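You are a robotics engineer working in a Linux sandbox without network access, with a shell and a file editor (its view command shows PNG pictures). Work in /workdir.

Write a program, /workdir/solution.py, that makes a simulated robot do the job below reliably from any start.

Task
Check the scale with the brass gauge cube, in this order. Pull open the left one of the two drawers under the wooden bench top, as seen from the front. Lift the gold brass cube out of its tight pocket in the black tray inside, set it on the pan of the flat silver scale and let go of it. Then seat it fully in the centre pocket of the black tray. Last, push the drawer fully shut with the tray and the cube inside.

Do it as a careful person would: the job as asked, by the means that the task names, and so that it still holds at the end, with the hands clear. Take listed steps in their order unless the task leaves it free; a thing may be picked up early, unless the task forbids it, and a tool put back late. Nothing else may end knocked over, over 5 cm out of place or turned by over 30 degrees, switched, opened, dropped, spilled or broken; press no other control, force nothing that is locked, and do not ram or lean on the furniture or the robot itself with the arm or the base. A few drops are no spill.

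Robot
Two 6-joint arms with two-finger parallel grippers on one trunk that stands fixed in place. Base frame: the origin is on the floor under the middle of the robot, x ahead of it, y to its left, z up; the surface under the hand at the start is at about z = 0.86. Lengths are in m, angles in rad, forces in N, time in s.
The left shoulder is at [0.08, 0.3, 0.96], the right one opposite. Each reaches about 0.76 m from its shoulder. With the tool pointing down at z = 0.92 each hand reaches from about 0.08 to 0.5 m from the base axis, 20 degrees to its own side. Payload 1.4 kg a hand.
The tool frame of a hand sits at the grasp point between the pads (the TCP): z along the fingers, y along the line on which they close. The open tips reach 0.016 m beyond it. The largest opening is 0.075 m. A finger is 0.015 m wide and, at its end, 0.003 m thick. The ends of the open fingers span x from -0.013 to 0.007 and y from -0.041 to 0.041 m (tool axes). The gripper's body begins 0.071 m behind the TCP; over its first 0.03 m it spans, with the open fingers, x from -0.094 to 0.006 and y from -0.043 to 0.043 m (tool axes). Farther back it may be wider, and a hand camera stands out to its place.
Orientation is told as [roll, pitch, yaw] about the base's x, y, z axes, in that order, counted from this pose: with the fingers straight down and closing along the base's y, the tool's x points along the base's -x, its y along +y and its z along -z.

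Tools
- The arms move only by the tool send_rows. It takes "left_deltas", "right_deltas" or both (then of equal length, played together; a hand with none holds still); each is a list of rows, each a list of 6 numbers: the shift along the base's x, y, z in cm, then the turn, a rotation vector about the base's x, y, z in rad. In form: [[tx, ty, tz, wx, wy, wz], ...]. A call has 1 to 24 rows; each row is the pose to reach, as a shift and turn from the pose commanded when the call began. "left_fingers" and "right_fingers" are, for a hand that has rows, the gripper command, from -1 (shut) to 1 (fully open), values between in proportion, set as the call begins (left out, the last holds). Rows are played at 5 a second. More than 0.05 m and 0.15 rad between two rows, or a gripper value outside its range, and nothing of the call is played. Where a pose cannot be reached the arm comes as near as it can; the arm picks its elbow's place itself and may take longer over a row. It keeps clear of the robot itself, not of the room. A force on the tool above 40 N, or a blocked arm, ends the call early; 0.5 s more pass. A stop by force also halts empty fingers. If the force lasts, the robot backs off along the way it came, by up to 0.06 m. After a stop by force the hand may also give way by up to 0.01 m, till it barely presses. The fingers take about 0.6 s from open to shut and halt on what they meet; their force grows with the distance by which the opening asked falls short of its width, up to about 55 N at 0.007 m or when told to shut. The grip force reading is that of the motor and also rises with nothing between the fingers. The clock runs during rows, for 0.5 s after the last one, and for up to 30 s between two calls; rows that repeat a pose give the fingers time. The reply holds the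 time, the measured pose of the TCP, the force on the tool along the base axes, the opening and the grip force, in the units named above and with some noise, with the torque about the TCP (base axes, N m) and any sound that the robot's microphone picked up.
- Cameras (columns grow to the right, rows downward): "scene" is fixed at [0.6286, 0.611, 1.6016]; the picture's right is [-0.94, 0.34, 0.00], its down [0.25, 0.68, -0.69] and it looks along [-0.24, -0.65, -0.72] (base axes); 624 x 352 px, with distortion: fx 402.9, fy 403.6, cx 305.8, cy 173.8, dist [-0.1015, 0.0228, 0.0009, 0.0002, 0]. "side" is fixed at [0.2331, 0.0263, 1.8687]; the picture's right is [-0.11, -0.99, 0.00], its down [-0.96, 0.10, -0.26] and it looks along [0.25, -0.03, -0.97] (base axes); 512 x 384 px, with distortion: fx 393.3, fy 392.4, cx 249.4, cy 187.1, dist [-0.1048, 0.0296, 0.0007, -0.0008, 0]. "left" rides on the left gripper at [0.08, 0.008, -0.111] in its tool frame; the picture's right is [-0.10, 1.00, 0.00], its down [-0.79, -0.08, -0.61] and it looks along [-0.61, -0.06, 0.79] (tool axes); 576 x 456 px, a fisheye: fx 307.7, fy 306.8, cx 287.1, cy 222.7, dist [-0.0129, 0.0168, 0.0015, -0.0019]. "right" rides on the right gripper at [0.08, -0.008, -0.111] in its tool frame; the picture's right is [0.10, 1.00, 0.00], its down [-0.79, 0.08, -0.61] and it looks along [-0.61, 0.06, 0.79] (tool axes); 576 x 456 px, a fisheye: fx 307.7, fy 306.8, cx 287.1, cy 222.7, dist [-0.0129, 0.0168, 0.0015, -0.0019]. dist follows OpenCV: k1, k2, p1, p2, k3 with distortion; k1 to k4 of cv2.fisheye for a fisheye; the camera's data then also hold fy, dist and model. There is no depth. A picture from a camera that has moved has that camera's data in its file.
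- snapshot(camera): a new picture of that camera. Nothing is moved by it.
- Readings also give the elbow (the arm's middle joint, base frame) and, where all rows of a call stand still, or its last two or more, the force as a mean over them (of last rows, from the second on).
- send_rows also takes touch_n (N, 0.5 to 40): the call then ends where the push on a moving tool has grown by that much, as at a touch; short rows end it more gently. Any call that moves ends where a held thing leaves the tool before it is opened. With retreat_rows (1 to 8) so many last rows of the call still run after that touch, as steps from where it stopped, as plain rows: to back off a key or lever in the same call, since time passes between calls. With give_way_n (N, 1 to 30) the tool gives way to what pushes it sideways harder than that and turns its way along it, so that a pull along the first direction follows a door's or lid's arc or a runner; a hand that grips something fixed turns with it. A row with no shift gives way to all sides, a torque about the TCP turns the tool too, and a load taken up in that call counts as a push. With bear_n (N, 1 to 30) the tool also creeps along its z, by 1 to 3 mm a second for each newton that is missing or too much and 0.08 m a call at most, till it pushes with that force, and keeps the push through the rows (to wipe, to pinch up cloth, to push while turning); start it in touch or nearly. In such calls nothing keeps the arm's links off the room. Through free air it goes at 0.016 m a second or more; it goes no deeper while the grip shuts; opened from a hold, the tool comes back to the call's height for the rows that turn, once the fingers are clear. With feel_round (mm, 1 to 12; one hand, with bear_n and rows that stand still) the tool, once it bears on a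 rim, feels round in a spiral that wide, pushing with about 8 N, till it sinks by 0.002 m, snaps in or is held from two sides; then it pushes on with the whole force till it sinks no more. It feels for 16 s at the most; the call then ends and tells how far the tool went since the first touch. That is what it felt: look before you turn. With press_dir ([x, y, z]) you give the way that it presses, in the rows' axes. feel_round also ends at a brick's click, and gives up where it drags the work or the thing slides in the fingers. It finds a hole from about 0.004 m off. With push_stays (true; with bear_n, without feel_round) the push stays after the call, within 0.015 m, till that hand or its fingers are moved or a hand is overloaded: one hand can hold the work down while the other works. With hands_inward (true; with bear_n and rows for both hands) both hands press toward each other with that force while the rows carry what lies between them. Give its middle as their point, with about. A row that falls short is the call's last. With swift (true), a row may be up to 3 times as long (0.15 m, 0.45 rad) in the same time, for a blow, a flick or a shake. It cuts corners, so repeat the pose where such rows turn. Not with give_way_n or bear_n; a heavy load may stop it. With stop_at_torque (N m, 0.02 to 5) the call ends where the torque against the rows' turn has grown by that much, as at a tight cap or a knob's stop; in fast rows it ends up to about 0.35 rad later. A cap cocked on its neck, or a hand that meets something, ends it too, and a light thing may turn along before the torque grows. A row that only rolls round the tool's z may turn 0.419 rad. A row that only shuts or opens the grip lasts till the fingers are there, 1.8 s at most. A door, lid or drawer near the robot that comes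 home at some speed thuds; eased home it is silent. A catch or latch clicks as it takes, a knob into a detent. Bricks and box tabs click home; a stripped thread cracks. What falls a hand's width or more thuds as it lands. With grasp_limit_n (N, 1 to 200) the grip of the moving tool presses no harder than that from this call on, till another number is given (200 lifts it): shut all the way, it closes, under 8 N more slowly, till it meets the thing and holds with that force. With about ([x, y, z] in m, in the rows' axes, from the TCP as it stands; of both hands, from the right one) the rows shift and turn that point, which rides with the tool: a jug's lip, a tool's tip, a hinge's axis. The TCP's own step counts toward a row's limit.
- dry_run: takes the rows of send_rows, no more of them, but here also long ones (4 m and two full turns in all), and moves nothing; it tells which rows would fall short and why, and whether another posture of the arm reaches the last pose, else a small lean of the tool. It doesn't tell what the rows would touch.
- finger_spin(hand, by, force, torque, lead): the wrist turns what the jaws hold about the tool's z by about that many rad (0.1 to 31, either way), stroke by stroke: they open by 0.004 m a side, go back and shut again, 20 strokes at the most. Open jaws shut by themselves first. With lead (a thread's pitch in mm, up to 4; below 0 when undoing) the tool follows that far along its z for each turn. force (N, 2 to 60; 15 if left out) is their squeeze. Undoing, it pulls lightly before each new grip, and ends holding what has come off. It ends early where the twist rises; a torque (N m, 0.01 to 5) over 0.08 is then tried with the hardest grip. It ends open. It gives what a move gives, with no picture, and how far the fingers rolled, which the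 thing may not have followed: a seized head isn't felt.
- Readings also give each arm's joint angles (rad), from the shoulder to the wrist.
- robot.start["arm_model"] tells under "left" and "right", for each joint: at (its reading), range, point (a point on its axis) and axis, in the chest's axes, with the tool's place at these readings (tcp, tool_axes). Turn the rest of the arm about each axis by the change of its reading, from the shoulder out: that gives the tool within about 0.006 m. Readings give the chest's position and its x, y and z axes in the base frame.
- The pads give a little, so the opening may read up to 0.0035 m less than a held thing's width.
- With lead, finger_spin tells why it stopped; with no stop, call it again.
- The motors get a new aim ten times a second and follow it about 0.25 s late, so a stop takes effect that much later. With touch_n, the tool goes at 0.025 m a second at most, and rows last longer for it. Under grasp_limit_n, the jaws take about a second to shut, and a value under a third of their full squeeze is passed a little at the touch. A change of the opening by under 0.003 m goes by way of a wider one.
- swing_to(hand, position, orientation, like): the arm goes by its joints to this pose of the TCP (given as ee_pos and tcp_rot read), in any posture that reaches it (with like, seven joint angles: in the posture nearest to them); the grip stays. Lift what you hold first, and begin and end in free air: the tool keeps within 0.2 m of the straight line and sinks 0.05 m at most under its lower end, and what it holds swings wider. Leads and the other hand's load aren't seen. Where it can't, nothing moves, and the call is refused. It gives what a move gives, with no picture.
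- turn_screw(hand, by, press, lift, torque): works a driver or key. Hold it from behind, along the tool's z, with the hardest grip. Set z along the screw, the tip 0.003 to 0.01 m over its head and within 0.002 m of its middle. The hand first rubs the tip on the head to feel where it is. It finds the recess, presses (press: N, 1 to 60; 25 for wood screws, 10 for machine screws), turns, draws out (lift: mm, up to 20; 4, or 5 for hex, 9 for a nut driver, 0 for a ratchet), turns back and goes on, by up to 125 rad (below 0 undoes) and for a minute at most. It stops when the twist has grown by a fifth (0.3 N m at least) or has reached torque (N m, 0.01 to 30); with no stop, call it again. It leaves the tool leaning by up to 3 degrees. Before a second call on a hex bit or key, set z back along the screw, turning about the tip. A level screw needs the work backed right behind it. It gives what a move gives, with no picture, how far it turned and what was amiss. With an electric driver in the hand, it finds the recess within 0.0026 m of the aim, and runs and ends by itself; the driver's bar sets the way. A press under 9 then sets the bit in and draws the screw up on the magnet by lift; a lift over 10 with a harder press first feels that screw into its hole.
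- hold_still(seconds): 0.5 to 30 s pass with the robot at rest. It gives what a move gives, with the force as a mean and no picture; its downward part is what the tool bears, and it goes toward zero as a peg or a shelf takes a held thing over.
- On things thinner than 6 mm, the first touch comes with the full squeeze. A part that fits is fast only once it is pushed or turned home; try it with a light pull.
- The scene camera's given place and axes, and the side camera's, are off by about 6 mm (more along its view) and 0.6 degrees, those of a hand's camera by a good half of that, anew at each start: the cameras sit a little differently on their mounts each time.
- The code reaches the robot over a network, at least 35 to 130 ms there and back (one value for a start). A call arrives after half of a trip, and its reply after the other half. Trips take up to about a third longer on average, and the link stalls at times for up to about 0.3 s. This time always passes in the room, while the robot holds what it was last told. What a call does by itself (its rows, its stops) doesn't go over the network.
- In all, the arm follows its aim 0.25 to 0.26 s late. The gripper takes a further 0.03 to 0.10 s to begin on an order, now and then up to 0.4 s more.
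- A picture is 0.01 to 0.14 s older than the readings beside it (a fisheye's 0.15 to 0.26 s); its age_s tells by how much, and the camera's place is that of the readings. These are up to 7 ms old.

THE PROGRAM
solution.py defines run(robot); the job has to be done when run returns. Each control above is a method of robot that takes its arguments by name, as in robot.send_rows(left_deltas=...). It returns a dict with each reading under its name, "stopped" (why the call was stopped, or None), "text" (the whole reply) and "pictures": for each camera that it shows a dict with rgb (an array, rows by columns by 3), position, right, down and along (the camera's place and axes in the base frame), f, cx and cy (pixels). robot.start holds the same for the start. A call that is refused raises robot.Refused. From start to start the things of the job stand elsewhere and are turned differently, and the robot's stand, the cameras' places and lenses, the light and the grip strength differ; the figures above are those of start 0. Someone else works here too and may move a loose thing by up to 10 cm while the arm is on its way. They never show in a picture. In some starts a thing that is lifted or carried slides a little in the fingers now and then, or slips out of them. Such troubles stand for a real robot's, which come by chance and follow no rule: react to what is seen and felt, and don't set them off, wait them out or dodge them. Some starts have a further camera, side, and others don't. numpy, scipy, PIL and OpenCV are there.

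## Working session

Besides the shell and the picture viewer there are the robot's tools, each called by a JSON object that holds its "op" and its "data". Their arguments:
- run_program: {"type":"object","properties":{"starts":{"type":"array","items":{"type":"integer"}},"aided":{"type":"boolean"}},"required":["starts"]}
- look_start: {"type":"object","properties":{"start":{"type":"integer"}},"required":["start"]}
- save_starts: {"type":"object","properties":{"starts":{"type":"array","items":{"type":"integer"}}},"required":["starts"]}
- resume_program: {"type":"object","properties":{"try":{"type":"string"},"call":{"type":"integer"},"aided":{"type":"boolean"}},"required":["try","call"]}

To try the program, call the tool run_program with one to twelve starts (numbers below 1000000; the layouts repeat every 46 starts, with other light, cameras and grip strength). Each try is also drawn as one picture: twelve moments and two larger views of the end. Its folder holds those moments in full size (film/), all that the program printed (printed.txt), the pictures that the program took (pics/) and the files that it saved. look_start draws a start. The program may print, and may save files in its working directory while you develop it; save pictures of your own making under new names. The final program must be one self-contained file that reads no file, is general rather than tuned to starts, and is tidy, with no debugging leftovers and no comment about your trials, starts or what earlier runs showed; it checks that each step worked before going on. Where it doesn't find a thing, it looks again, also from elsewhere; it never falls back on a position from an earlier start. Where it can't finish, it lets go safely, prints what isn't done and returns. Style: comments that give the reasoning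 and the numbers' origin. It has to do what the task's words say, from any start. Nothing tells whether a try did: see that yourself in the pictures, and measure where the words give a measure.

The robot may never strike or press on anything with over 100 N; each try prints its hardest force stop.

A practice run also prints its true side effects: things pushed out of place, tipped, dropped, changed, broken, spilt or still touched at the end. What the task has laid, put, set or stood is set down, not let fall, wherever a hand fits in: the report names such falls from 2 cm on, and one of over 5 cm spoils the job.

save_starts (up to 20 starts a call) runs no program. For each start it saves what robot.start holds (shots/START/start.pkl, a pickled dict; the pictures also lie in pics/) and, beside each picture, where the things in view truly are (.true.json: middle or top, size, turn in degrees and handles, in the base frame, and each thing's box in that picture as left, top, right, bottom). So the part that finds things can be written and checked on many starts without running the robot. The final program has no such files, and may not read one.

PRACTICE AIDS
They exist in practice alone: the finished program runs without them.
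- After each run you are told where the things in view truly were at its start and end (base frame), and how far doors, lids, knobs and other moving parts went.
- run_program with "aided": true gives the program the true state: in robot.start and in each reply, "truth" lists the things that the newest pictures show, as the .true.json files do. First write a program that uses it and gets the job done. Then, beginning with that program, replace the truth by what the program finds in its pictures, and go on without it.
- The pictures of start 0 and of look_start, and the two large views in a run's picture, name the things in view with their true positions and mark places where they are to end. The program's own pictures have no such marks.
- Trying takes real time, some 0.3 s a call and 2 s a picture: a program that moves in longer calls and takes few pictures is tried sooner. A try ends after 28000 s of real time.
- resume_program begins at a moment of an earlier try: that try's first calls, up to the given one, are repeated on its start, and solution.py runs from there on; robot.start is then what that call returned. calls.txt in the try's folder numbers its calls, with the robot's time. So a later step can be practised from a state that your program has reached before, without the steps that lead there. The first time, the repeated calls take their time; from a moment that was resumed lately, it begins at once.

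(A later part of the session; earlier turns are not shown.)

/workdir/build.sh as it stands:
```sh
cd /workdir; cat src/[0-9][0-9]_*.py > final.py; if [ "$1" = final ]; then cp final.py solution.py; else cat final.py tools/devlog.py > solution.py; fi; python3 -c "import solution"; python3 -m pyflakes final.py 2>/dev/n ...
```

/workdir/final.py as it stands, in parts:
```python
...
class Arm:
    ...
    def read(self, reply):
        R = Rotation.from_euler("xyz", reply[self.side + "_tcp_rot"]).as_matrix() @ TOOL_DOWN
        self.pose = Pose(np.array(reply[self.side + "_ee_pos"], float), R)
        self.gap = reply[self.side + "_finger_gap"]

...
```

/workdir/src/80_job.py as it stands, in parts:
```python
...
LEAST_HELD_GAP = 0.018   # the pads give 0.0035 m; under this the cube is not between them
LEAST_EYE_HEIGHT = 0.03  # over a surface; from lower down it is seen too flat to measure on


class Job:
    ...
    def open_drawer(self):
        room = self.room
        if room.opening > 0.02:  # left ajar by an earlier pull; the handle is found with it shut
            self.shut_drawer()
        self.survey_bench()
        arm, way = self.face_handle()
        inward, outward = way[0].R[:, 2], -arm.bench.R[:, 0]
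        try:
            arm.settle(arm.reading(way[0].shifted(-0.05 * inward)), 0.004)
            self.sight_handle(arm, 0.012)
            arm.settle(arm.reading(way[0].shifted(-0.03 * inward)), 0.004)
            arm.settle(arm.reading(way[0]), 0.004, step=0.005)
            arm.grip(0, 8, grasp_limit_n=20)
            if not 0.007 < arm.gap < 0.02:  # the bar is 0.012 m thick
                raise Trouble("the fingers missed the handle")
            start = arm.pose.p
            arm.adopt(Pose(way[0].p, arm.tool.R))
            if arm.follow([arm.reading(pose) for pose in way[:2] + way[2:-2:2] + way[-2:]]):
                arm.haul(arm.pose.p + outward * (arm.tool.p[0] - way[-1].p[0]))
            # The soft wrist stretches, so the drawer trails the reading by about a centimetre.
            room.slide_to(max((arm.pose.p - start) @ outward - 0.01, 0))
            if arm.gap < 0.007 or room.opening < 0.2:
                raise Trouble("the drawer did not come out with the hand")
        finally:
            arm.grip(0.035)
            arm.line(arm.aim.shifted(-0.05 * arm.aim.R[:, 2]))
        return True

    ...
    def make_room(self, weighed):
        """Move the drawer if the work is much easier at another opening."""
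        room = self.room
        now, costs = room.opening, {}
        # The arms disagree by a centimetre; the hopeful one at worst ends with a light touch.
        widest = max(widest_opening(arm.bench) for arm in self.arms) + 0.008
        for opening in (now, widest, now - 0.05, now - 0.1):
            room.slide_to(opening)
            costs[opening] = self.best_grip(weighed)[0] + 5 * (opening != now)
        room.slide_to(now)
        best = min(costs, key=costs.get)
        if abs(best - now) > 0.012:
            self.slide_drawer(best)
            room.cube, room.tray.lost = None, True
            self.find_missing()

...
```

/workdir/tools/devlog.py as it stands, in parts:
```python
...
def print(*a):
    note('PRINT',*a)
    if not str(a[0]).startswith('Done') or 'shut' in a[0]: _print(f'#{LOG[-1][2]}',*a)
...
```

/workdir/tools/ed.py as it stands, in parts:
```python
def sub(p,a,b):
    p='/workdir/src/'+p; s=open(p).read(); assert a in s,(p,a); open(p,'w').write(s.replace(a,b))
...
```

```bash
cd /workdir && ls runs/043_start16 | head; sed -n '/^#7[4-9] /,/^#11[0] /p' runs/043_start16/log.txt | cut -c1-200; grep -l "dropped" runs/*/*.txt 2>/dev/null | head
```

```text
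calls.txt
film
film.png
fits.pkl
log.pkl
log.txt
pics
printed.txt
solution.py
#74 t=119.7 l lift<pick n=2 d=[ 0.7 -0.3  7.8] p=[0.7155, 0.0506, 0.899] F=[-4.1, 1.4, -1.7] gap=0.0247/32.8  
#75 t=120.7 l lift<pick n=2 d=[ 0.6 -0.2  7.5] p=[0.7156, 0.0508, 0.8994] F=[2.2, -1.7, -0.7] gap=0.0247/33.7  
#76 t=121.6 l lift<pick n=2 d=[ 0.5 -0.2  7.1] p=[0.7154, 0.0511, 0.8995] F=[-0.6, 0.6, -3.5] gap=0.0247/33.3  
#77 t=122.6 l lift<pick n=2 d=[ 0.4 -0.2  7.1] p=[0.7131, 0.0521, 0.9006] F=[10.8, -5.1, -1.9] gap=0.0247/33.2  
#78 t=123.5 l lift<pick n=2 d=[ 0.3 -0.1  6. ] p=[0.7125, 0.0522, 0.9021] F=[3.4, -1.6, -1.9] gap=0.0247/33.6  
#79 t=124.5 l lift<pick n=2 d=[ 0.3 -0.1  5.9] p=[0.7123, 0.0524, 0.9058] F=[2.9, -0.8, -3.0] gap=0.0247/33.5  
#80 t=126.5 l pick n=3 d=[ 0.  0. 20.] p=[0.7186, 0.051, 0.9435] F=[0.0, -0.4, 0.0] gap=0.0002/17.1 stopped in row 3 (left hand): the held thing left the tool; the commanded pose is now the measured o
PRINT Setback: the cube has slipped out of the fingers.
#81 t=128.1 l travel<face<survey n=5 d=[-143.4   43.2   54.8] p=[0.5784, 0.0936, 0.9941] F=[5.6, -2.4, 0.8] gap=0.0742/0.0  
#82 snap left survey<find_missing TRUE cube rel [-56.  45.  12.] yaw -15.0 tilt 0
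   spot [-56.4  45.3  11.7] yaw -13.9 lean [-0.6  0.1]
   survey opening 0.38 true 0.3804 tray (array([ -85.9, -149.5]), -1) scale [ 128.1 -178.3] ['err [-6.  6.  2.] yaw 0.5 lean [ 2.2  0.9 -3.7]']
   grip cost 12.4 left heading -14 tilt 64 opening 0.380
   grip cost 12.4 left heading -14 tilt 64 opening 0.380
   grip cost 8.6 left heading -14 tilt 64 opening 0.443
   grip cost 24.0 left heading -14 tilt 68 opening 0.330
   grip cost 1243.9 left heading -14 tilt 64 opening 0.280
   grip cost 12.4 left heading -14 tilt 64 opening 0.380
#83 t=134.4 l travel<pick n=4 d=[ 83.9 -31.5  -5.4] p=[0.659, 0.0657, 1.0017] F=[-7.9, 3.8, -1.0] gap=0.0455/0.0  
#84 snap left take_bearings<pick TRUE cube rel [-56.  45.  12.] yaw -15.0 tilt 0
   bearings drift [-0.4 -0.7 -2.1] lean [ 3.4  0.6 -2.6]  
   spot [-55.5  44.8  11.6] yaw -13.2 lean [-1.6 -0.1]
#85 t=137.8 l settle<pick n=7 d=[ 26.1 -10.4 -53.2] p=[0.6822, 0.0549, 0.9418] F=[-9.3, 5.8, -0.3] gap=0.0455/0.0  
#86 snap left take_bearings<pick TRUE cube rel [-56.  45.  12.] yaw -15.0 tilt 0
   bearings drift [ 1.1 -0.7  1.1] lean [ 3.2  0.9 -2.5]  
   spot [-60.2  46.3  13.7] yaw -14.1 lean [-0.1 -0.2]
#87 t=139.7 l settle<pick n=3 d=[ 16.7  -3.2 -20.4] p=[0.6988, 0.0503, 0.9214] F=[-10.1, 4.4, 0.3] gap=0.0455/0.0  
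#88 snap left take_bearings<pick TRUE cube rel [-56.  45.  12.] yaw -15.0 tilt 0
   bearings drift [0. 0. 0.] lean [ 3.2  0.9 -2.5] LOW 
#89 t=141.5 l settle<pick n=3 d=[ 12.9  -1.6 -20.8] p=[0.7118, 0.0471, 0.9023] F=[-8.9, 3.0, -0.2] gap=0.0455/0.0  
#90 snap left take_bearings<pick TRUE cube rel [-56.  45.  12.] yaw -15.0 tilt 0
   bearings drift [0. 0. 0.] lean [ 3.2  0.9 -2.5] LOW 
#91 t=145.0 l grip<pick n=8 d=[0. 0. 0.] p=[0.7154, 0.0462, 0.9059] F=[-4.1, 1.8, 0.1] gap=0.0242/35.0  
#92 t=145.9 l lift<pick n=2 d=[ 0.6 -0.3  7.8] p=[0.7157, 0.0446, 0.906] F=[-6.8, 3.1, -1.4] gap=0.0242/35.7  
#93 t=146.9 l lift<pick n=2 d=[ 0.5 -0.2  7.7] p=[0.7157, 0.0464, 0.9071] F=[10.8, -4.6, 0.3] gap=0.0242/35.5  
#94 t=148.0 l lift<pick n=2 d=[ 0.4 -0.2  6.6] p=[0.7155, 0.0467, 0.9066] F=[-5.3, 1.6, -2.2] gap=0.0242/34.8  
#95 t=149.0 l lift<pick n=2 d=[ 0.3 -0.1  7.1] p=[0.7146, 0.0466, 0.9076] F=[10.0, -4.8, -2.0] gap=0.0242/35.0  
#96 t=149.9 l lift<pick n=2 d=[ 0.2 -0.1  6.1] p=[0.713, 0.0461, 0.9084] F=[15.7, -7.6, -1.0] gap=0.0242/34.9  
#97 t=150.9 l lift<pick n=2 d=[ 0.2 -0.1  5.8] p=[0.7113, 0.0481, 0.9113] F=[10.4, -4.7, -1.6] gap=0.0242/35.4  
#98 t=151.9 l lift<pick n=2 d=[ 0.1 -0.1  5.8] p=[0.7115, 0.0481, 0.9127] F=[-5.7, 2.2, -4.0] gap=0.0242/35.4  
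#99 t=152.8 l pick n=2 d=[-0.4  0.1 18.6] p=[0.7118, 0.0474, 0.9322] F=[-0.6, 0.5, -3.6] gap=0.0242/35.5  
#100 t=155.5 l withdraw<pick n=5 d=[-22.8   6.   38. ] p=[0.6944, 0.0537, 0.9919] F=[0.8, 0.0, 0.2] gap=0.0/8.4 stopped in row 5 (left hand): the held thing left the tool; the commanded pose is now th
#101 snap left pick TRUE cube rel [-81. -13.  12.] yaw 10.0 tilt 90
PRINT Setback: the cube has slipped out of the fingers.
#102 t=157.4 l travel<face<survey n=4 d=[-118.5   39.3    6.3] p=[0.5771, 0.0889, 0.9909] F=[9.5, -4.2, 1.8] gap=0.075/0.2  
#103 snap left survey<find_missing TRUE cube rel [-81. -13.  12.] yaw 10.0 tilt 90
   spot [-80.9 -14.   11.3] yaw 10.0 lean [-1.   0.3]
   survey opening 0.38 true 0.3804 tray (array([ -85.9, -149.5]), -1) scale [ 128.2 -176. ] ['err [-4.  7. -0.] yaw 0.5 lean [ 2.4  1.  -3.5]']
   grip cost 13.0 right heading 9 tilt 64 opening 0.380
   grip cost 13.0 right heading 9 tilt 64 opening 0.380
   grip cost 9.3 right heading 9 tilt 64 opening 0.443
   grip cost 23.7 right heading 9 tilt 68 opening 0.330
   grip cost 1244.5 right heading 9 tilt 64 opening 0.280
   grip cost 13.0 right heading 9 tilt 64 opening 0.380
#104 t=165.9 l travel<park<pick n=14 d=[-335.9  347.   101.8] p=[0.2424, 0.4416, 1.1025] F=[0.5, -0.5, 0.5] gap=0.075/0.1  
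#105 t=170.1 r travel<pick n=18 d=[ 397.1  429.5 -105.6] p=[0.6355, -0.0115, 0.9974] F=[4.3, 1.7, 1.7] gap=0.046/0.1  
#106 snap right take_bearings<pick TRUE cube rel [-81. -13.  12.] yaw 10.0 tilt 90
   bearings drift [ -0.3 -11.4  -3.5] lean [1.5 2.2 0.1]  
   spot [-81.4 -14.3  11.2] yaw 8.4 lean [-2.1 -0.3]
#107 t=173.2 r settle<pick n=6 d=[ 26.3  -7.  -48.6] p=[0.6606, -0.0177, 0.9491] F=[-7.4, -3.6, -0.5] gap=0.046/0.1  
#108 snap right take_bearings<pick TRUE cube rel [-29. -60.  12.] yaw 11.0 tilt 90
   bearings drift [-7.8 -2.8 -0.5] lean [ 2.2  1.6 -0.8]  
   spot [-29.7 -60.6  13.3] yaw 10.4 lean [ 0.4 -0.1]
#109 t=176.4 r settle<pick n=9 d=[ 62.8 -45.8 -28.1] p=[0.7244, -0.0629, 0.9233] F=[-10.8, -4.3, -1.7] gap=0.046/0.0  
#110 snap right take_bearings<pick TRUE cube rel [-29. -60.  12.] yaw 11.0 tilt 90
```

View /workdir/runs/043_start16/film.png

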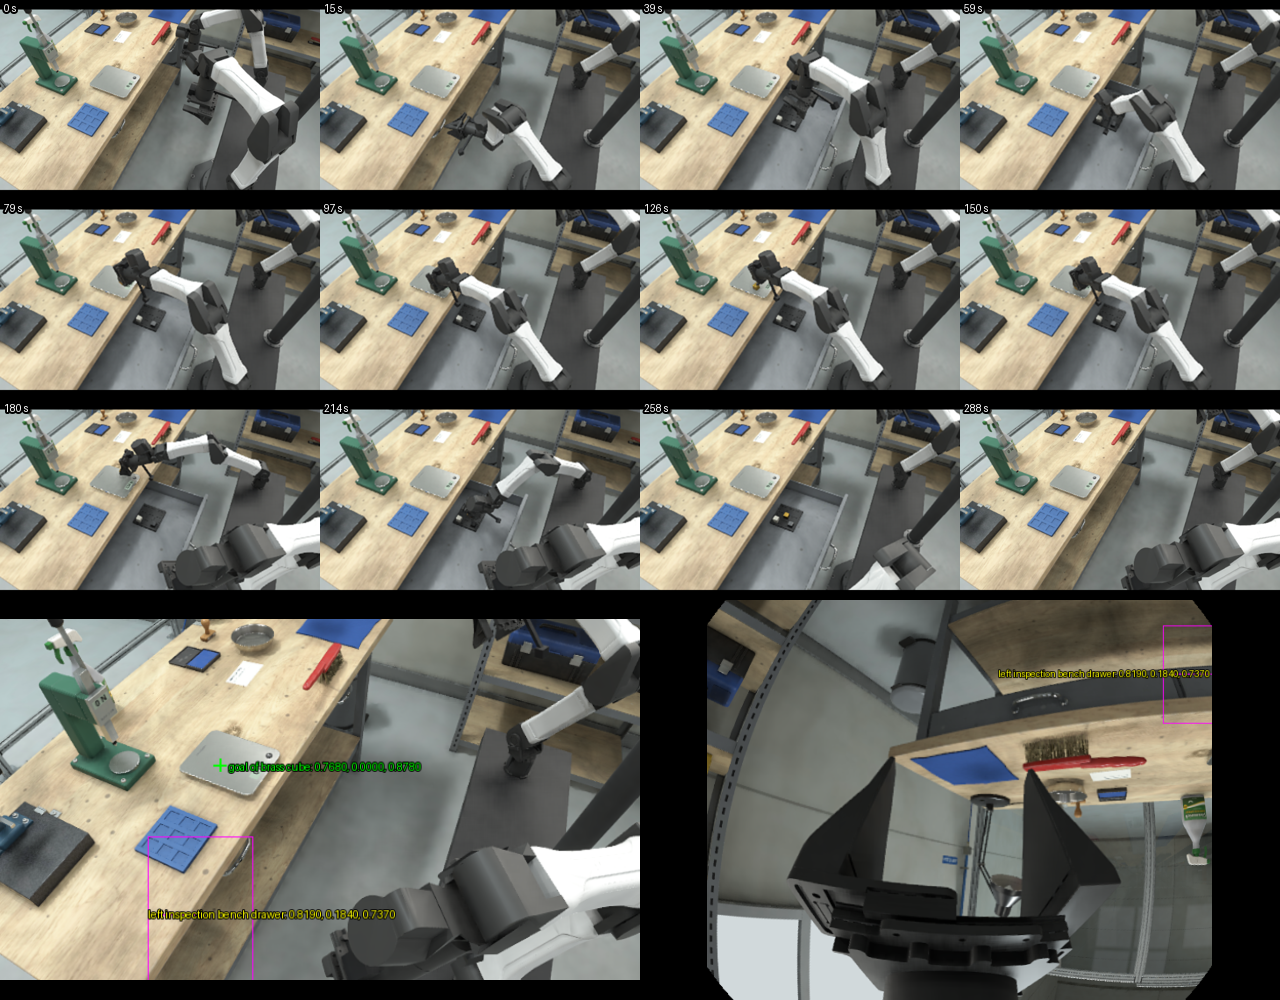

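```bash
cd /workdir && cp -r src src_v11 && sh build.sh final && python3 -m pyflakes solution.py; wc solution.py; grep -nE "note\(|pickle|open\(|truth|TRUE|mm\(|debug|trial|earlier|\btry\b[^:]|#.*\bstarts?\b|#.*\bruns?\b" solution.py; grep -n "print(" solution.py; cmp solution.py final.py && echo same; md5sum solution.py
```

```text
 1862 12050 94629 solution.py
108:# x runs into the bench, y to the left as seen from the front.
1577:        if room.opening > 0.02:  # left ajar by an earlier pull; the handle is found with it shut
1361:                print(f"Setback: {trouble}.")
1856:            print(f"Done: {steps.pop(0)[0]}.")
1858:        print(f"Not done, since {trouble}: " + "; ".join(step[0] for step in steps) + ".")
1862:        print(f"The arms are not folded away: {trouble}.")
same
1b7dc7958b49cacb93a29b37e10470b1  solution.py
```

```bash
cd /workdir && python3 -c "
import numpy as np
try: print(np.random.default_rng(0).uniform([1,0],[0,1],(2,2)))
except Exception as e: print('raises',e)"
cat > /tmp/e.py <<'EOF'
exec(open('/workdir/tools/ed.py').read())
J='80_job.py'
sub(J,'''LEAST_EYE_HEIGHT = 0.03  # over a surface; from lower down it is seen too flat to measure on
''','''LEAST_EYE_HEIGHT = 0.03  # over a surface; from lower down it is seen too flat to measure on
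LEAST_OPENING = 0.2      # of the drawer, for a hand to work between its front and the top
''')
sub(J,"if arm.gap < 0.007 or room.opening < 0.2:","if arm.gap < 0.007 or room.opening < LEAST_OPENING:")
sub(J,"for opening in (now, widest, now - 0.05, now - 0.1):","for opening in np.maximum([now, widest, now - 0.05, now - 0.1], LEAST_OPENING):")
EOF
python3 /tmp/e.py; grep -n -A16 "def make_room" src/80_job.py
```

```text
raises high - low < 0
348:    def make_room(self, weighed):
349-        """Move the drawer if the work is much easier at another opening."""
350-        room = self.room
351-        now, costs = room.opening, {}
352-        # The arms disagree by a centimetre; the hopeful one at worst ends with a light touch.
353-        widest = max(widest_opening(arm.bench) for arm in self.arms) + 0.008
354-        for opening in np.maximum([now, widest, now - 0.05, now - 0.1], LEAST_OPENING):
355-            room.slide_to(opening)
356-            costs[opening] = self.best_grip(weighed)[0] + 5 * (opening != now)
357-        room.slide_to(now)
358-        best = min(costs, key=costs.get)
359-        if abs(best - now) > 0.012:
360-            self.slide_drawer(best)
361-            room.cube, room.tray.lost = None, True
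362-            self.find_missing()
363-
364-    def pick(self, weighed):
```

```bash
cd /workdir && sh build.sh final && python3 -m pyflakes solution.py; awk 'length>100' solution.py | wc -l; md5sum solution.py
```

```text
0
acb8575c98ae3fe03762e250e962142b  solution.py
```

{"op": "run_program", "data": {"starts": [1012,1013,1014,1015,1016,1017,1018,1019,1020,1021,1022,1023], "aided": false}}

```text
start 1012: the program ran to its end; ended at 221 s after 121 calls; force stops 1, the hardest at 40 N; side effects: none; picture: runs/044_start1012/film.png
truly, at the start (base frame, m): left inspection bench drawer middle [0.851, -0.167, 0.737], slid to 0.0 (shut 0.0, open 0.445); parts scale pan top [0.684, -0.26, 0.878], turned -135.0 degrees; parts scale tare button middle [0.572, -0.226, 0.879], slid to -0.0 (shut 0.0, open 0.002); hand brush middle [0.318, -0.502, 0.899], turned -132.0 degrees
truly, at the end (base frame, m): left inspection bench drawer middle [0.851, -0.167, 0.737], slid to -0.0 (shut 0.0, open 0.445); parts scale pan top [0.684, -0.26, 0.878], turned -135.0 degrees; hand brush middle [0.318, -0.502, 0.899], turned -132.0 degrees; inspection card middle [0.537, -0.636, 0.86], turned -131.0 degrees
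truly, parts that move: left inspection bench drawer slides from 0 (shut) to 445 (open) mm: 0 at the start, 0 to 426.3 on the way, -0 at the end; parts scale tare button slides from 0 (shut) to 2 (open) mm: -0 at the start, -0 to -0 on the way, -0 at the end; right inspection bench drawer slides from 0 (shut) to 445 (open) mm: 0 at the start, 0 to 0 on the way, 0 at the end; press ram slides from 0 (shut) to 38 (open) mm: -0 at the start, -0 to -0 on the way, -0 at the end; press lever turns from 0 (shut) to 90 (open) degrees: -0 at the start, -0 to -0 on the way, -0 at the end
Done: open the left drawer.
Done: set the cube on the scale.
Done: seat the cube in the centre pocket.
Done: shut the drawer.

start 1013: the program ran to its end; ended at 877 s after 470 calls; force stops 0; side effects: none; picture: runs/044_start1013/film.png
truly, at the start (base frame, m): left inspection bench drawer middle [0.869, 0.034, 0.737], slid to 0.0 (shut 0.0, open 0.445); parts scale pan top [0.818, -0.15, 0.878], turned -90.0 degrees; parts scale tare button middle [0.714, -0.205, 0.879], slid to -0.0 (shut 0.0, open 0.002)
truly, at the end (base frame, m): left inspection bench drawer middle [0.46, 0.034, 0.737], slid to 0.4095 (shut 0.0, open 0.445); brass cube middle [0.412, -0.077, 0.727], turned 0.0 degrees; parts scale pan top [0.818, -0.15, 0.878], turned -90.0 degrees; black sample tray middle centre pocket top [0.411, -0.077, 0.715], turned -88.0 degrees
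truly, parts that move: left inspection bench drawer slides from 0 (shut) to 445 (open) mm: 0 at the start, 0 to 409.7 on the way, 409.5 at the end; parts scale tare button slides from 0 (shut) to 2 (open) mm: -0 at the start, -0 to -0 on the way, -0 at the end; press ram slides from 0 (shut) to 38 (open) mm: -0 at the start, -0 to -0 on the way, -0 at the end; press lever turns from 0 (shut) to 90 (open) degrees: -0 at the start, -0 to -0 on the way, -0 at the end
Done: open the left drawer.
Setback: the fingers did not close squarely on the cube.
Done: set the cube on the scale.
Setback: the cube has slipped out of the fingers.
Setback: the tray is not where it was.
Setback: the tray is not where it was.
Setback: the tray is not where it was.
Setback: the tray is not where it was.
Setback: the tray is not where it was.
Setback: the tray is not where it was.
Setback: the tray is not where it was.
Setback: the tray is not where it was.
Setback: the tray is not where it was.
Setback: the tray is not where it was.
Setback: the tray is not where it was.
Setback: the tray is not where it was.
Not done, since the tray is not where it was: seat the cube in the centre pocket; shut the drawer.

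start 1014: the program ran to its end; ended at 249 s after 127 calls; force stops 0; side effects: none; picture: runs/044_start1014/film.png
truly, at the start (base frame, m): left inspection bench drawer middle [0.78, -0.308, 0.737], slid to 0.0 (shut 0.0, open 0.445); parts scale pan top [0.614, -0.402, 0.878], turned -135.0 degrees; parts scale tare button middle [0.501, -0.367, 0.879], slid to -0.0 (shut 0.0, open 0.002); parts scale middle [0.601, -0.389, 0.869], turned -135.0 degrees; hand brush middle [0.247, -0.644, 0.899], turned -132.0 degrees
truly, at the end (base frame, m): left inspection bench drawer middle [0.78, -0.308, 0.737], slid to -0.0 (shut 0.0, open 0.445); parts scale pan top [0.614, -0.402, 0.878], turned -135.0 degrees; hand brush middle [0.247, -0.644, 0.899], turned -132.0 degrees; parts scale tare button middle [0.501, -0.367, 0.879], slid to -0.0 (shut 0.0, open 0.002); parts scale middle [0.601, -0.389, 0.869], turned -135.0 degrees
truly, parts that move: left inspection bench drawer slides from 0 (shut) to 445 (open) mm: 0 at the start, 0 to 379.7 on the way, -0 at the end; parts scale tare button slides from 0 (shut) to 2 (open) mm: -0 at the start, -0 to -0 on the way, -0 at the end; press ram slides from 0 (shut) to 38 (open) mm: -0 at the start, -0 to -0 on the way, -0 at the end; press lever turns from 0 (shut) to 90 (open) degrees: -0 at the start, -0 to -0 on the way, -0 at the end
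Done: open the left drawer.
Done: set the cube on the scale.
Done: seat the cube in the centre pocket.
Done: shut the drawer.

start 1015: the program ran to its end; ended at 309 s after 174 calls; force stops 0; side effects: none; picture: runs/044_start1015/film.png
truly, at the start (base frame, m): left inspection bench drawer middle [0.819, -0.016, 0.737], slid to 0.0 (shut 0.0, open 0.445); parts scale pan top [0.768, -0.2, 0.878], turned -90.0 degrees; parts scale tare button middle [0.664, -0.255, 0.879], slid to -0.0 (shut 0.0, open 0.002)
truly, at the end (base frame, m): left inspection bench drawer middle [0.819, -0.016, 0.737], slid to -0.0 (shut 0.0, open 0.445); brass cube middle [0.795, -0.052, 0.727], turned -89.0 degrees; parts scale pan top [0.768, -0.2, 0.878], turned -90.0 degrees; black sample tray middle centre pocket top [0.796, -0.054, 0.715], turned -89.0 degrees
truly, parts that move: left inspection bench drawer slides from 0 (shut) to 445 (open) mm: 0 at the start, 0 to 364 on the way, -0 at the end; parts scale tare button slides from 0 (shut) to 2 (open) mm: -0 at the start, -0 to -0 on the way, -0 at the end; press ram slides from 0 (shut) to 38 (open) mm: -0 at the start, -0 to -0 on the way, -0 at the end; press lever turns from 0 (shut) to 90 (open) degrees: -0 at the start, -0 to -0 on the way, -0 at the end
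Done: open the left drawer.
Done: set the cube on the scale.
Setback: the scale is not where it was.
Setback: the tray is not where it was.
Setback: the tray is not where it was.
Done: seat the cube in the centre pocket.
Done: shut the drawer.

start 1016: the program ran to its end; ended at 220 s after 118 calls; force stops 0; side effects: none; picture: runs/044_start1016/film.png
truly, at the start (base frame, m): left inspection bench drawer middle [0.78, -0.237, 0.737], slid to 0.0 (shut 0.0, open 0.445); parts scale pan top [0.614, -0.331, 0.878], turned -135.0 degrees; hand brush middle [0.247, -0.573, 0.899], turned -132.0 degrees; parts scale tare button middle [0.501, -0.296, 0.879], slid to -0.0 (shut 0.0, open 0.002); inspection card middle [0.467, -0.707, 0.86], turned -131.0 degrees; right inspection bench drawer middle [0.28, -0.738, 0.737], slid to 0.0 (shut 0.0, open 0.445); parts scale middle [0.601, -0.318, 0.869], turned -135.0 degrees; reject dish middle [0.396, -0.863, 0.881], turned -135.0 degrees
truly, at the end (base frame, m): left inspection bench drawer middle [0.78, -0.237, 0.737], slid to -0.0 (shut 0.0, open 0.445); brass cube middle [0.712, -0.269, 0.727], turned 135.0 degrees; parts scale pan top [0.614, -0.331, 0.878], turned -135.0 degrees; hand brush middle [0.247, -0.573, 0.899], turned -132.0 degrees; parts scale tare button middle [0.501, -0.296, 0.879], slid to -0.0 (shut 0.0, open 0.002); inspection card middle [0.467, -0.707, 0.86], turned -131.0 degrees; parts scale middle [0.601, -0.318, 0.869], turned -135.0 degrees
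truly, parts that move: left inspection bench drawer slides from 0 (shut) to 445 (open) mm: 0 at the start, 0 to 364.8 on the way, -0 at the end; parts scale tare button slides from 0 (shut) to 2 (open) mm: -0 at the start, -0 to -0 on the way, -0 at the end; right inspection bench drawer slides from 0 (shut) to 445 (open) mm: 0 at the start, 0 to 0 on the way, 0 at the end; press ram slides from 0 (shut) to 38 (open) mm: -0 at the start, -0 to -0 on the way, -0 at the end; press lever turns from 0 (shut) to 90 (open) degrees: -0 at the start, -0 to -0 on the way, -0 at the end
Done: open the left drawer.
Done: set the cube on the scale.
Done: seat the cube in the centre pocket.
Done: shut the drawer.

start 1017: the program ran to its end; ended at 337 s after 208 calls; force stops 0; side effects: none; picture: runs/044_start1017/film.png
truly, at the start (base frame, m): left inspection bench drawer middle [0.869, 0.034, 0.737], slid to 0.0 (shut 0.0, open 0.445); parts scale pan top [0.818, -0.15, 0.878], turned -90.0 degrees
truly, at the end (base frame, m): left inspection bench drawer middle [0.869, 0.034, 0.737], slid to -0.0 (shut 0.0, open 0.445); brass cube middle [0.91, -0.106, 0.727], turned 3.0 degrees; parts scale pan top [0.818, -0.15, 0.878], turned -90.0 degrees
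truly, parts that move: left inspection bench drawer slides from 0 (shut) to 445 (open) mm: 0 at the start, 0 to 403.2 on the way, -0 at the end; parts scale tare button slides from 0 (shut) to 2 (open) mm: -0 at the start, -0 to -0 on the way, -0 at the end; press ram slides from 0 (shut) to 38 (open) mm: -0 at the start, -0 to -0 on the way, -0 at the end; right inspection bench drawer slides from 0 (shut) to 445 (open) mm: 0 at the start, 0 to 0 on the way, 0 at the end
Done: open the left drawer.
Done: set the cube on the scale.
Done: seat the cube in the centre pocket.
Done: shut the drawer.

start 1018: the program ran to its end; ended at 350 s after 209 calls; force stops 1, the hardest at 40 N; side effects: none; picture: runs/044_start1018/film.png
truly, at the start (base frame, m): left inspection bench drawer middle [0.869, 0.034, 0.737], slid to 0.0 (shut 0.0, open 0.445); parts scale pan top [0.818, -0.15, 0.878], turned -90.0 degrees; blue cube tray middle [0.79, 0.1, 0.865], turned -90.0 degrees
truly, at the end (base frame, m): left inspection bench drawer middle [0.869, 0.034, 0.737], slid to -0.0 (shut 0.0, open 0.445); brass cube middle [0.843, 0.01, 0.727], turned 0.0 degrees; parts scale pan top [0.818, -0.15, 0.878], turned -90.0 degrees; black sample tray middle centre pocket top [0.844, 0.008, 0.715], turned -90.0 degrees
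truly, parts that move: left inspection bench drawer slides from 0 (shut) to 445 (open) mm: 0 at the start, 0 to 415.9 on the way, -0 at the end; parts scale tare button slides from 0 (shut) to 2 (open) mm: -0 at the start, -0 to -0 on the way, -0 at the end; press ram slides from 0 (shut) to 38 (open) mm: -0 at the start, -0 to -0 on the way, -0 at the end
Done: open the left drawer.
Done: set the cube on the scale.
Setback: the hand was stopped on its way to the cube.
Setback: the tray has been moved.
Done: seat the cube in the centre pocket.
Done: shut the drawer.

start 1019: the program ran to its end; ended at 400 s after 216 calls; force stops 0; side effects: none; picture: runs/044_start1019/film.png
truly, at the start (base frame, m): left inspection bench drawer middle [0.869, 0.334, 0.737], slid to 0.0 (shut 0.0, open 0.445); parts scale pan top [0.818, 0.15, 0.878], turned -90.0 degrees; hand brush middle [0.73, -0.28, 0.899], turned -87.0 degrees
truly, at the end (base frame, m): left inspection bench drawer middle [0.869, 0.334, 0.737], slid to -0.0 (shut 0.0, open 0.445); brass cube middle [0.965, 0.188, 0.727], turned 90.0 degrees; parts scale pan top [0.818, 0.15, 0.878], turned -90.0 degrees
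truly, parts that move: left inspection bench drawer slides from 0 (shut) to 445 (open) mm: 0 at the start, 0 to 435.6 on the way, -0 at the end; parts scale tare button slides from 0 (shut) to 2 (open) mm: -0 at the start, -0 to -0 on the way, -0 at the end; press ram slides from 0 (shut) to 38 (open) mm: -0 at the start, -0 to -0 on the way, -0 at the end; press lever turns from 0 (shut) to 90 (open) degrees: -0 at the start, -0 to -0 on the way, -0 at the end
Setback: the drawer did not come out with the hand.
Done: open the left drawer.
Done: set the cube on the scale.
Done: seat the cube in the centre pocket.
Done: shut the drawer.

start 1020: the program ran to its end; ended at 290 s after 162 calls; force stops 0; side effects: none; picture: runs/044_start1020/film.png
truly, at the start (base frame, m): left inspection bench drawer middle [0.869, 0.034, 0.737], slid to 0.0 (shut 0.0, open 0.445); parts scale pan top [0.818, -0.15, 0.878], turned -90.0 degrees; parts scale tare button middle [0.714, -0.205, 0.879], slid to -0.0 (shut 0.0, open 0.002)
truly, at the end (base frame, m): left inspection bench drawer middle [0.869, 0.034, 0.737], slid to -0.0 (shut 0.0, open 0.445); brass cube middle [0.828, -0.063, 0.727], turned 89.0 degrees; parts scale pan top [0.818, -0.15, 0.878], turned -90.0 degrees
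truly, parts that move: left inspection bench drawer slides from 0 (shut) to 445 (open) mm: 0 at the start, 0 to 424.3 on the way, -0 at the end; parts scale tare button slides from 0 (shut) to 2 (open) mm: -0 at the start, -0 to -0 on the way, -0 at the end; press ram slides from 0 (shut) to 38 (open) mm: -0 at the start, -0 to -0 on the way, -0 at the end; press lever turns from 0 (shut) to 90 (open) degrees: -0 at the start, -0 to -0 on the way, -0 at the end
Done: open the left drawer.
Done: set the cube on the scale.
Done: seat the cube in the centre pocket.
Done: shut the drawer.

start 1021: the program ran to its end; ended at 251 s after 137 calls; force stops 0; side effects: none; picture: runs/044_start1021/film.png
truly, at the start (base frame, m): left inspection bench drawer middle [0.851, -0.167, 0.737], slid to 0.0 (shut 0.0, open 0.445); parts scale pan top [0.684, -0.26, 0.878], turned -135.0 degrees; parts scale tare button middle [0.572, -0.226, 0.879], slid to -0.0 (shut 0.0, open 0.002); hand brush middle [0.318, -0.502, 0.899], turned -132.0 degrees; parts scale middle [0.672, -0.247, 0.869], turned -135.0 degrees; inspection card middle [0.537, -0.636, 0.86], turned -131.0 degrees; right inspection bench drawer middle [0.35, -0.667, 0.737], slid to 0.0 (shut 0.0, open 0.445)
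truly, at the end (base frame, m): left inspection bench drawer middle [0.537, 0.147, 0.737], slid to 0.4436 (shut 0.0, open 0.445); brass cube middle [0.721, 0.007, 0.719], turned 135.0 degrees; parts scale pan top [0.684, -0.26, 0.878], turned -135.0 degrees; black sample tray middle centre pocket top [0.49, -0.012, 0.715], turned -136.0 degrees; hand brush middle [0.318, -0.502, 0.899], turned -132.0 degrees; inspection card middle [0.537, -0.636, 0.86], turned -131.0 degrees; right inspection bench drawer middle [0.35, -0.667, 0.737], slid to 0.0 (shut 0.0, open 0.445)
truly, parts that move: left inspection bench drawer slides from 0 (shut) to 445 (open) mm: 0 at the start, 0 to 443.6 on the way, 443.6 at the end; parts scale tare button slides from 0 (shut) to 2 (open) mm: -0 at the start, -0 to -0 on the way, -0 at the end; right inspection bench drawer slides from 0 (shut) to 445 (open) mm: 0 at the start, 0 to 0 on the way, 0 at the end; press ram slides from 0 (shut) to 38 (open) mm: -0 at the start, -0 to -0 on the way, -0 at the end; press lever turns from 0 (shut) to 90 (open) degrees: -0 at the start, -0 to -0 on the way, -0 at the end
Done: open the left drawer.
Done: set the cube on the scale.
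Setback: the cube has slipped out of the fingers.
Setback: the hand was stopped on its way to the cube.
Setback: no grip on the cube is within reach.
Setback: no grip on the cube is within reach.
Setback: no grip on the cube is within reach.
Setback: no grip on the cube is within reach.
Setback: no grip on the cube is within reach.
Setback: no grip on the cube is within reach.
Setback: no grip on the cube is within reach.
Setback: no grip on the cube is within reach.
Setback: no grip on the cube is within reach.
Setback: no grip on the cube is within reach.
Setback: no grip on the cube is within reach.
Setback: no grip on the cube is within reach.
Setback: no grip on the cube is within reach.
Setback: no grip on the cube is within reach.
Not done, since no grip on the cube is within reach: seat the cube in the centre pocket; shut the drawer.

start 1022: the program ran to its end; ended at 421 s after 268 calls; force stops 3, the hardest at 40 N; side effects: none; picture: runs/044_start1022/film.png
truly, at the start (base frame, m): left inspection bench drawer middle [0.819, 0.084, 0.737], slid to 0.0 (shut 0.0, open 0.445); parts scale pan top [0.768, -0.1, 0.878], turned -90.0 degrees; parts scale tare button middle [0.664, -0.155, 0.879], slid to -0.0 (shut 0.0, open 0.002); hand brush middle [0.68, -0.53, 0.899], turned -87.0 degrees; parts scale middle [0.75, -0.1, 0.869], turned -90.0 degrees
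truly, at the end (base frame, m): left inspection bench drawer middle [0.819, 0.084, 0.737], slid to -0.0 (shut 0.0, open 0.445); parts scale pan top [0.767, -0.1, 0.878], turned -90.0 degrees
truly, parts that move: left inspection bench drawer slides from 0 (shut) to 445 (open) mm: 0 at the start, 0 to 343.7 on the way, -0 at the end; parts scale tare button slides from 0 (shut) to 2 (open) mm: -0 at the start, -0 to 1.1 on the way, -0 at the end; press ram slides from 0 (shut) to 38 (open) mm: -0 at the start, -0 to -0 on the way, -0 at the end; right inspection bench drawer slides from 0 (shut) to 445 (open) mm: 0 at the start, 0 to 0 on the way, 0 at the end
Done: open the left drawer.
Setback: the cube has slipped out of the fingers.
Setback: the hand was stopped on its way with the cube.
Done: set the cube on the scale.
Done: seat the cube in the centre pocket.
Done: shut the drawer.

start 1023: the program ran to its end; ended at 269 s after 161 calls; force stops 0; side effects: none; picture: runs/044_start1023/film.png
truly, at the start (base frame, m): left inspection bench drawer middle [0.819, 0.184, 0.737], slid to 0.0 (shut 0.0, open 0.445); parts scale pan top [0.768, 0.0, 0.878], turned -90.0 degrees; hand brush middle [0.68, -0.43, 0.899], turned -87.0 degrees; parts scale tare button middle [0.664, -0.055, 0.879], slid to -0.0 (shut 0.0, open 0.002)
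truly, at the end (base frame, m): left inspection bench drawer middle [0.819, 0.184, 0.737], slid to -0.0 (shut 0.0, open 0.445); brass cube middle [0.912, 0.04, 0.727], turned -89.0 degrees; parts scale pan top [0.768, 0.0, 0.878], turned -90.0 degrees
truly, parts that move: left inspection bench drawer slides from 0 (shut) to 445 (open) mm: 0 at the start, 0 to 371.6 on the way, -0 at the end; parts scale tare button slides from 0 (shut) to 2 (open) mm: -0 at the start, -0 to -0 on the way, -0 at the end; press ram slides from 0 (shut) to 38 (open) mm: -0 at the start, -0 to -0 on the way, -0 at the end; press lever turns from 0 (shut) to 90 (open) degrees: -0 at the start, -0 to -0 on the way, -0 at the end
Done: open the left drawer.
Done: set the cube on the scale.
Done: seat the cube in the centre pocket.
Done: shut the drawer.
```

View /workdir/runs/044_start1013/film.png

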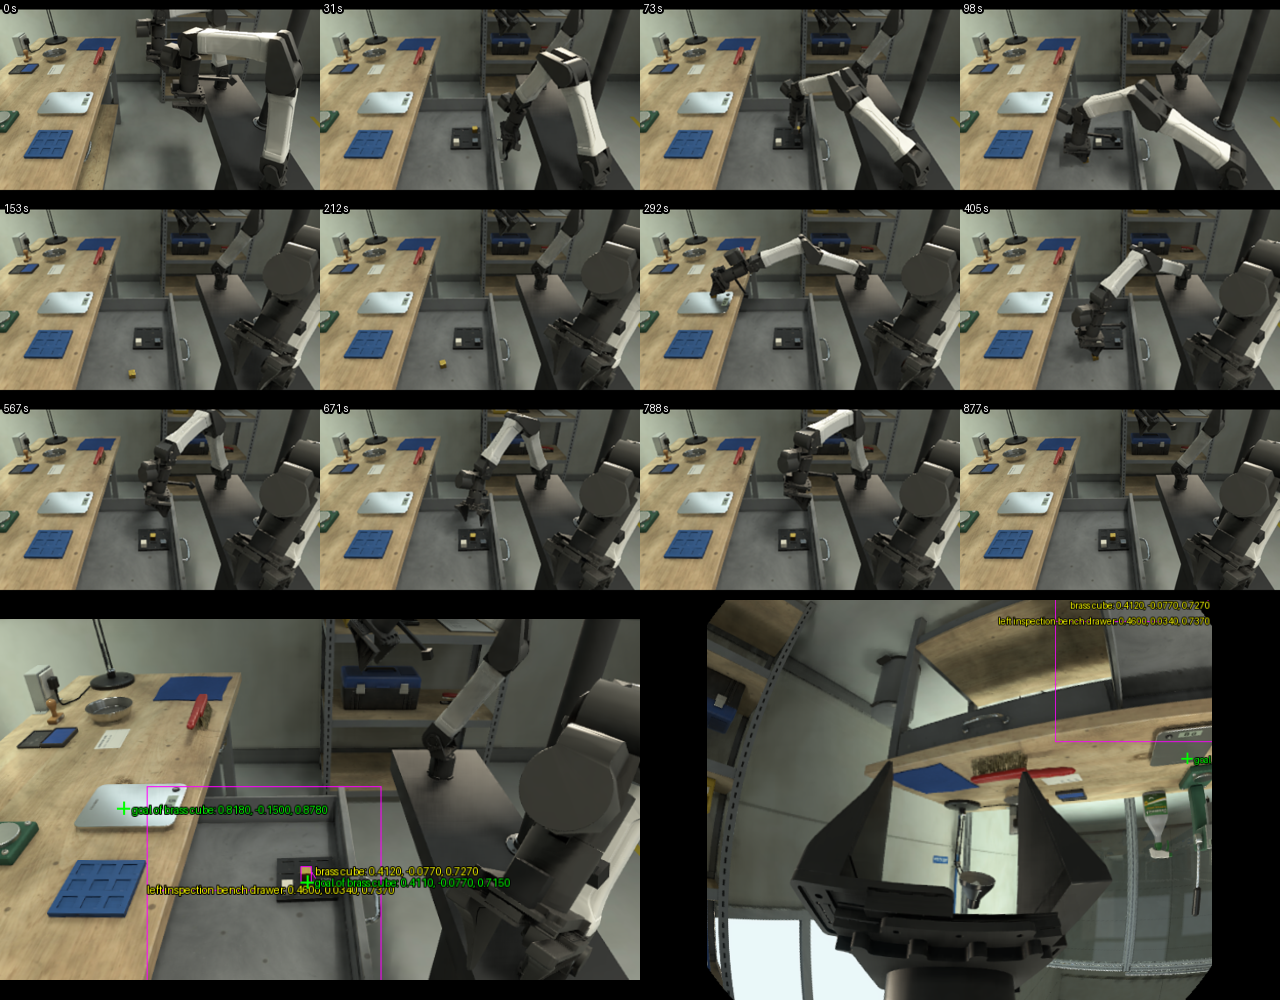

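```bash
cd /workdir; ls runs/044_start1013 runs/044_start1013/pics | tail -n +1 | tr '\n' ' ' | cut -c1-2500; echo; sed -n '200,215p' runs/044_start1013/calls.txt | cut -c1-200
```

```text
runs/044_start1013: calls.txt film film.png pics printed.txt solution.py  runs/044_start1013/pics: 000_left.json 000_left.png 000_right.json 000_right.png 000_scene.json 000_scene.png 000_side.json 000_side.png 001_scene.json 001_scene.png 003_left.json 003_left.png 007_left.json 007_left.png 011_left.json 011_left.png 025_left.json 025_left.png 027_left.json 027_left.png 030_left.json 030_left.png 033_left.json 033_left.png 035_left.json 035_left.png 039_left.json 039_left.png 043_left.json 043_left.png 053_left.json 053_left.png 056_left.json 056_left.png 060_left.json 060_left.png 065_left.json 065_left.png 080_left.json 080_left.png 084_right.json 084_right.png 087_right.json 087_right.png 089_right.json 089_right.png 091_right.json 091_right.png 097_right.json 097_right.png 101_left.json 101_left.png 104_left.json 104_left.png 106_left.json 106_left.png 110_left.json 110_left.png 115_left.json 115_left.png 124_left.json 124_left.png 126_left.json 126_left.png 128_left.json 128_left.png 131_left.json 131_left.png 141_left.json 141_left.png 145_right.json 145_right.png 147_right.json 147_right.png 149_right.json 149_right.png 154_right.json 154_right.png 164_right.json 164_right.png 166_right.json 166_right.png 168_right.json 168_right.png 173_right.json 173_right.png 186_right.json 186_right.png 188_right.json 188_right.png 191_right.json 191_right.png 194_right.json 194_right.png 198_right.json 198_right.png 202_right.json 202_right.png 216_right.json 216_right.png 218_right.json 218_right.png 223_right.json 223_right.png 227_right.json 227_right.png 241_right.json 241_right.png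 244_left.json 244_left.png 247_left.json 247_left.png 249_left.json 249_left.png 253_left.json 253_left.png 256_left.json 256_left.png 264_left.json 264_left.png 266_left.json 266_left.png 269_left.json 269_left.png 271_left.json 271_left.png 281_left.json 281_left.png 284_right.json 284_right.png 286_right.json 286_right.png 289_right.json 289_right.png 291_right.json 291_right.png 300_right.json 300_right.png 302_right.json 302_right.png 304_right.json 304_right.png 307_right.json 307_right.png 309_right.json 309_right.png 311_right.json 311_right.png 320_right.json 320_right.png 322_right.json 322_right.png 326_right.json 326_right.png 329_right.json 329_right.png 334_right.json 334_right.png 339_right.json 339_right.png 341_right.json 341_right.png 344_right.json 344_right.png 351_right.json 351_right.png 353_right.json 353_right.png 355_right.json 355_right.png 357_right.

200 326.7 s send_rows
201 327.9 s send_rows
202 329.2 s send_rows
203 330.4 s send_rows
204 331.4 s send_rows
205 333.9 s send_rows
206 334.4 s snapshot
207 339.6 s send_rows
208 343.5 s send_rows
209 344.0 s snapshot
210 346.2 s send_rows
211 346.7 s snapshot
212 348.4 s send_rows
213 348.9 s snapshot
214 350.3 s send_rows
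215 351.2 s send_rows
```

```bash
cd /workdir && cat tools/lib.py; ls runs/044_start1013/pics/*.png | tail -32 | xargs -n1 basename | tr '\n' ' '; cat > tools/mont.py <<'EOF'
import sys,cv2,glob,numpy as np
run=sys.argv[1]; k=float(sys.argv[2]); ims=[]
for n in sys.argv[3:]:
    f=glob.glob(f'/workdir/runs/{run}/pics/{int(n):03d}_*.png')[0]; im=cv2.imread(f); im=cv2.resize(im,(int(576*k),int(456*k)),interpolation=cv2.INTER_AREA)
    cv2.putText(im,f.split('/')[-1],(4,18),0,0.6,(0,255,255),2); ims.append(im)
c=min(len(ims),int(3/k))
while len(ims)%c: ims.append(np.zeros_like(ims[0]))
cv2.imwrite('/tmp/ov.png',np.vstack([np.hstack(ims[i:i+c]) for i in range(0,len(ims),c)]))
EOF
```

```text
import sys,glob,pickle; sys.path.insert(0,'/workdir/tools')
exec(''.join(open(f).read() for f in sorted(glob.glob('/workdir/src/[0-9][0-9]_*.py'))))
from mont import mont
np.set_printoptions(precision=4,suppress=True,linewidth=200)
def load(run): return pickle.load(open(f'/workdir/runs/{run}/log.pkl','rb'))
def pics(run): return [(t,s,p,R,list(r['pictures'].values())[0],r) for t,s,p,R,r in load(run) if r.get('pictures')]
def big(v,k=2,gamma=0.6,mask=True):
    im=cv2.resize(v.rgb[...,::-1],None,fx=k,fy=k,interpolation=cv2.INTER_CUBIC); im=(np.clip(im/255.,0,1)**gamma*255).astype('uint8').copy()
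    if mask:
        m=cv2.resize(v.free,None,fx=k,fy=k,interpolation=cv2.INTER_NEAREST).astype('uint8'); cv2.drawContours(im,cv2.findContours(m,cv2.RETR_LIST,cv2.CHAIN_APPROX_NONE)[0],-1,(255,0,255),1)
    return im
def dots(im,v,P,col=(0,255,0),k=2,r=1):
    for p in v.project(P).reshape(-1,2):
        if p[0]>-900: cv2.circle(im,tuple(((p*k+(k-1)/2)*16).astype(int)),int(r*16),col,-1,cv2.LINE_AA,4)
def wire(im,v,pose,lo,hi,col=(0,255,0),k=2):
    C=corners(lo,hi)
    for i in range(8):
        for j in range(i):
            if bin(i^j).count('1')==1:
                uv=v.project(pose.place(np.linspace(C[i],C[j],40)))
                for p,q in zip(uv,uv[1:]):
                    if p[0]>-900 and q[0]>-900: cv2.line(im,tuple(((p*k+(k-1)/2)*16).astype(int)),tuple(((q*k+(k-1)/2)*16).astype(int)),col,1,cv2.LINE_AA,4)
def T(r): return {x['name']:x for x in r['truth']}
def unplain(x):
    if isinstance(x,(tuple,list)):
        if len(x)==3 and isinstance(x[0],str) and x[0]=='Pose': return Pose(x[1],x[2])
        return [unplain(y) for y in x]
    return x
def fits(run): return unplain(pickle.load(open(f'/workdir/runs/{run}/fits.pkl','rb')))
def snaps(run):
    out={}; L=load(run); s0=L[0][4]
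    if 'left' not in s0.get('pictures',{}): s0=dict(L[1][4]); s0['pictures']={**L[2][4]['pictures'],**L[3][4]['pictures']}
    mount={sd:Arm.camera_pose(s0['pictures'][sd]).inverse()@Pose(np.array(s0[sd+'_ee_pos']),Rotation.from_euler('xyz',s0[sd+'_tcp_rot']).as_matrix()@TOOL_DOWN) for sd in SIGN}
    for t,sd,n,last,r in L:
        if t!='start' and r.get('pictures'):
            if sd in SIGN:
                tool=Arm.camera_pose(r['pictures'][sd])@mount[sd]
                out[n]=(t,lambda r=r,sd=sd,tool=tool,last=last: View(r['pictures'][sd],tool,last[sd+'_finger_gap']),r)
            else: out[n]=(t,lambda r=r,sd=sd: View(r['pictures'][sd]),r)
    return out
def refer(v,tool): v.refer_to(v.tool@tool.inverse())
def overlay(run,n,k=2,crop=None,gamma=.7,S=None):
    S=S or snaps(run); v=S[n][1](); im=big(v,k,gamma); c=None
    for m,name,a,r,t0,t1 in fits(run):
        if m!=n or r is None: continue
        refer(v,t1)
        if name=='find_tray':
            wire(im,v,r,(-.068,-.068,-.011),(.068,.068,0),(0,255,0),k); wire(im,v,r,(-.014,-.014,0),(.014,.014,0),(0,255,255),k)
        if name=='find_scale': wire(im,v,r,(-.11,-.085,0),(.11,.085,0),(0,255,0),k)
        if name=='find_cube': wire(im,v,r,[-CUBE/2]*3,[CUBE/2]*3,(255,0,0),k); c=v.project(r.p)
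        if name=='register_front': dots(im,v,front_edges(v.eye)[:,:3],(0,255,0),k)
        if name=='register_handle': wire(im,v,ORIGIN,(0,-.064,.752),(.037,.064,.764),(0,0,255),k)
        if name=='register_drawer_':
            for lo,hi in DRAWER: wire(im,v,upright(-r*FORWARD),lo,hi,(0,160,255),k)
        if name in('register_top','register_left_end'): wire(im,v,ORIGIN,*BENCH[0],(0,0,255),k)
    if crop:
        c=np.clip(c if c is not None else (288,200),crop,(576-crop,456-crop)).astype(int)*k; im=im[c[1]-crop*k:c[1]+crop*k,c[0]-crop*k:c[0]+crop*k].copy()
    cv2.putText(im,f'{run[4:]} #{n}',(4,20),0,.7,(0,255,255),2)
    return im
456_right.png 458_right.png 460_right.png 462_right.png 464_right.png 466_right.png 469_right.png 471_right.png 473_right.png 475_right.png 477_right.png 479_right.png 481_right.png 483_right.png 486_right.png 488_right.png 490_right.png 492_right.png 494_right.png 496_right.png 498_right.png 500_right.png 502_right.png 504_right.png 507_right.png 509_right.png 511_right.png 513_right.png 515_right.png 517_right.png 519_right.png 521_right.png 
```

```bash
cd /workdir && mv tools/mont.py tools/pm.py; ls tools/__pycache__ 2>/dev/null; grep -hn "mont(" tools/*.py | head -5; cat > tools/mont.py <<'EOF'
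import cv2,numpy as np
def mont(ims,c=3,path='/tmp/ov.png'):
    ims=list(ims); h=max(i.shape[0] for i in ims); w=max(i.shape[1] for i in ims)
    ims=[cv2.copyMakeBorder(i,0,h-i.shape[0],0,w-i.shape[1],0) for i in ims]
    while len(ims)%c: ims.append(np.zeros_like(ims[0]))
    cv2.imwrite(path,np.vstack([np.hstack(ims[i:i+c]) for i in range(0,len(ims),c)]))
EOF
python3 tools/pm.py 044_start1013 0.75 500 502 504 507 509 511 513 515 517 519 521 498
```

```text
21:    mont(ims,'/tmp/a.png',3)
28:mont(ims,'/tmp/m.png',3,0.55)
18:mont(ims,'/tmp/m.png',3,1)
```

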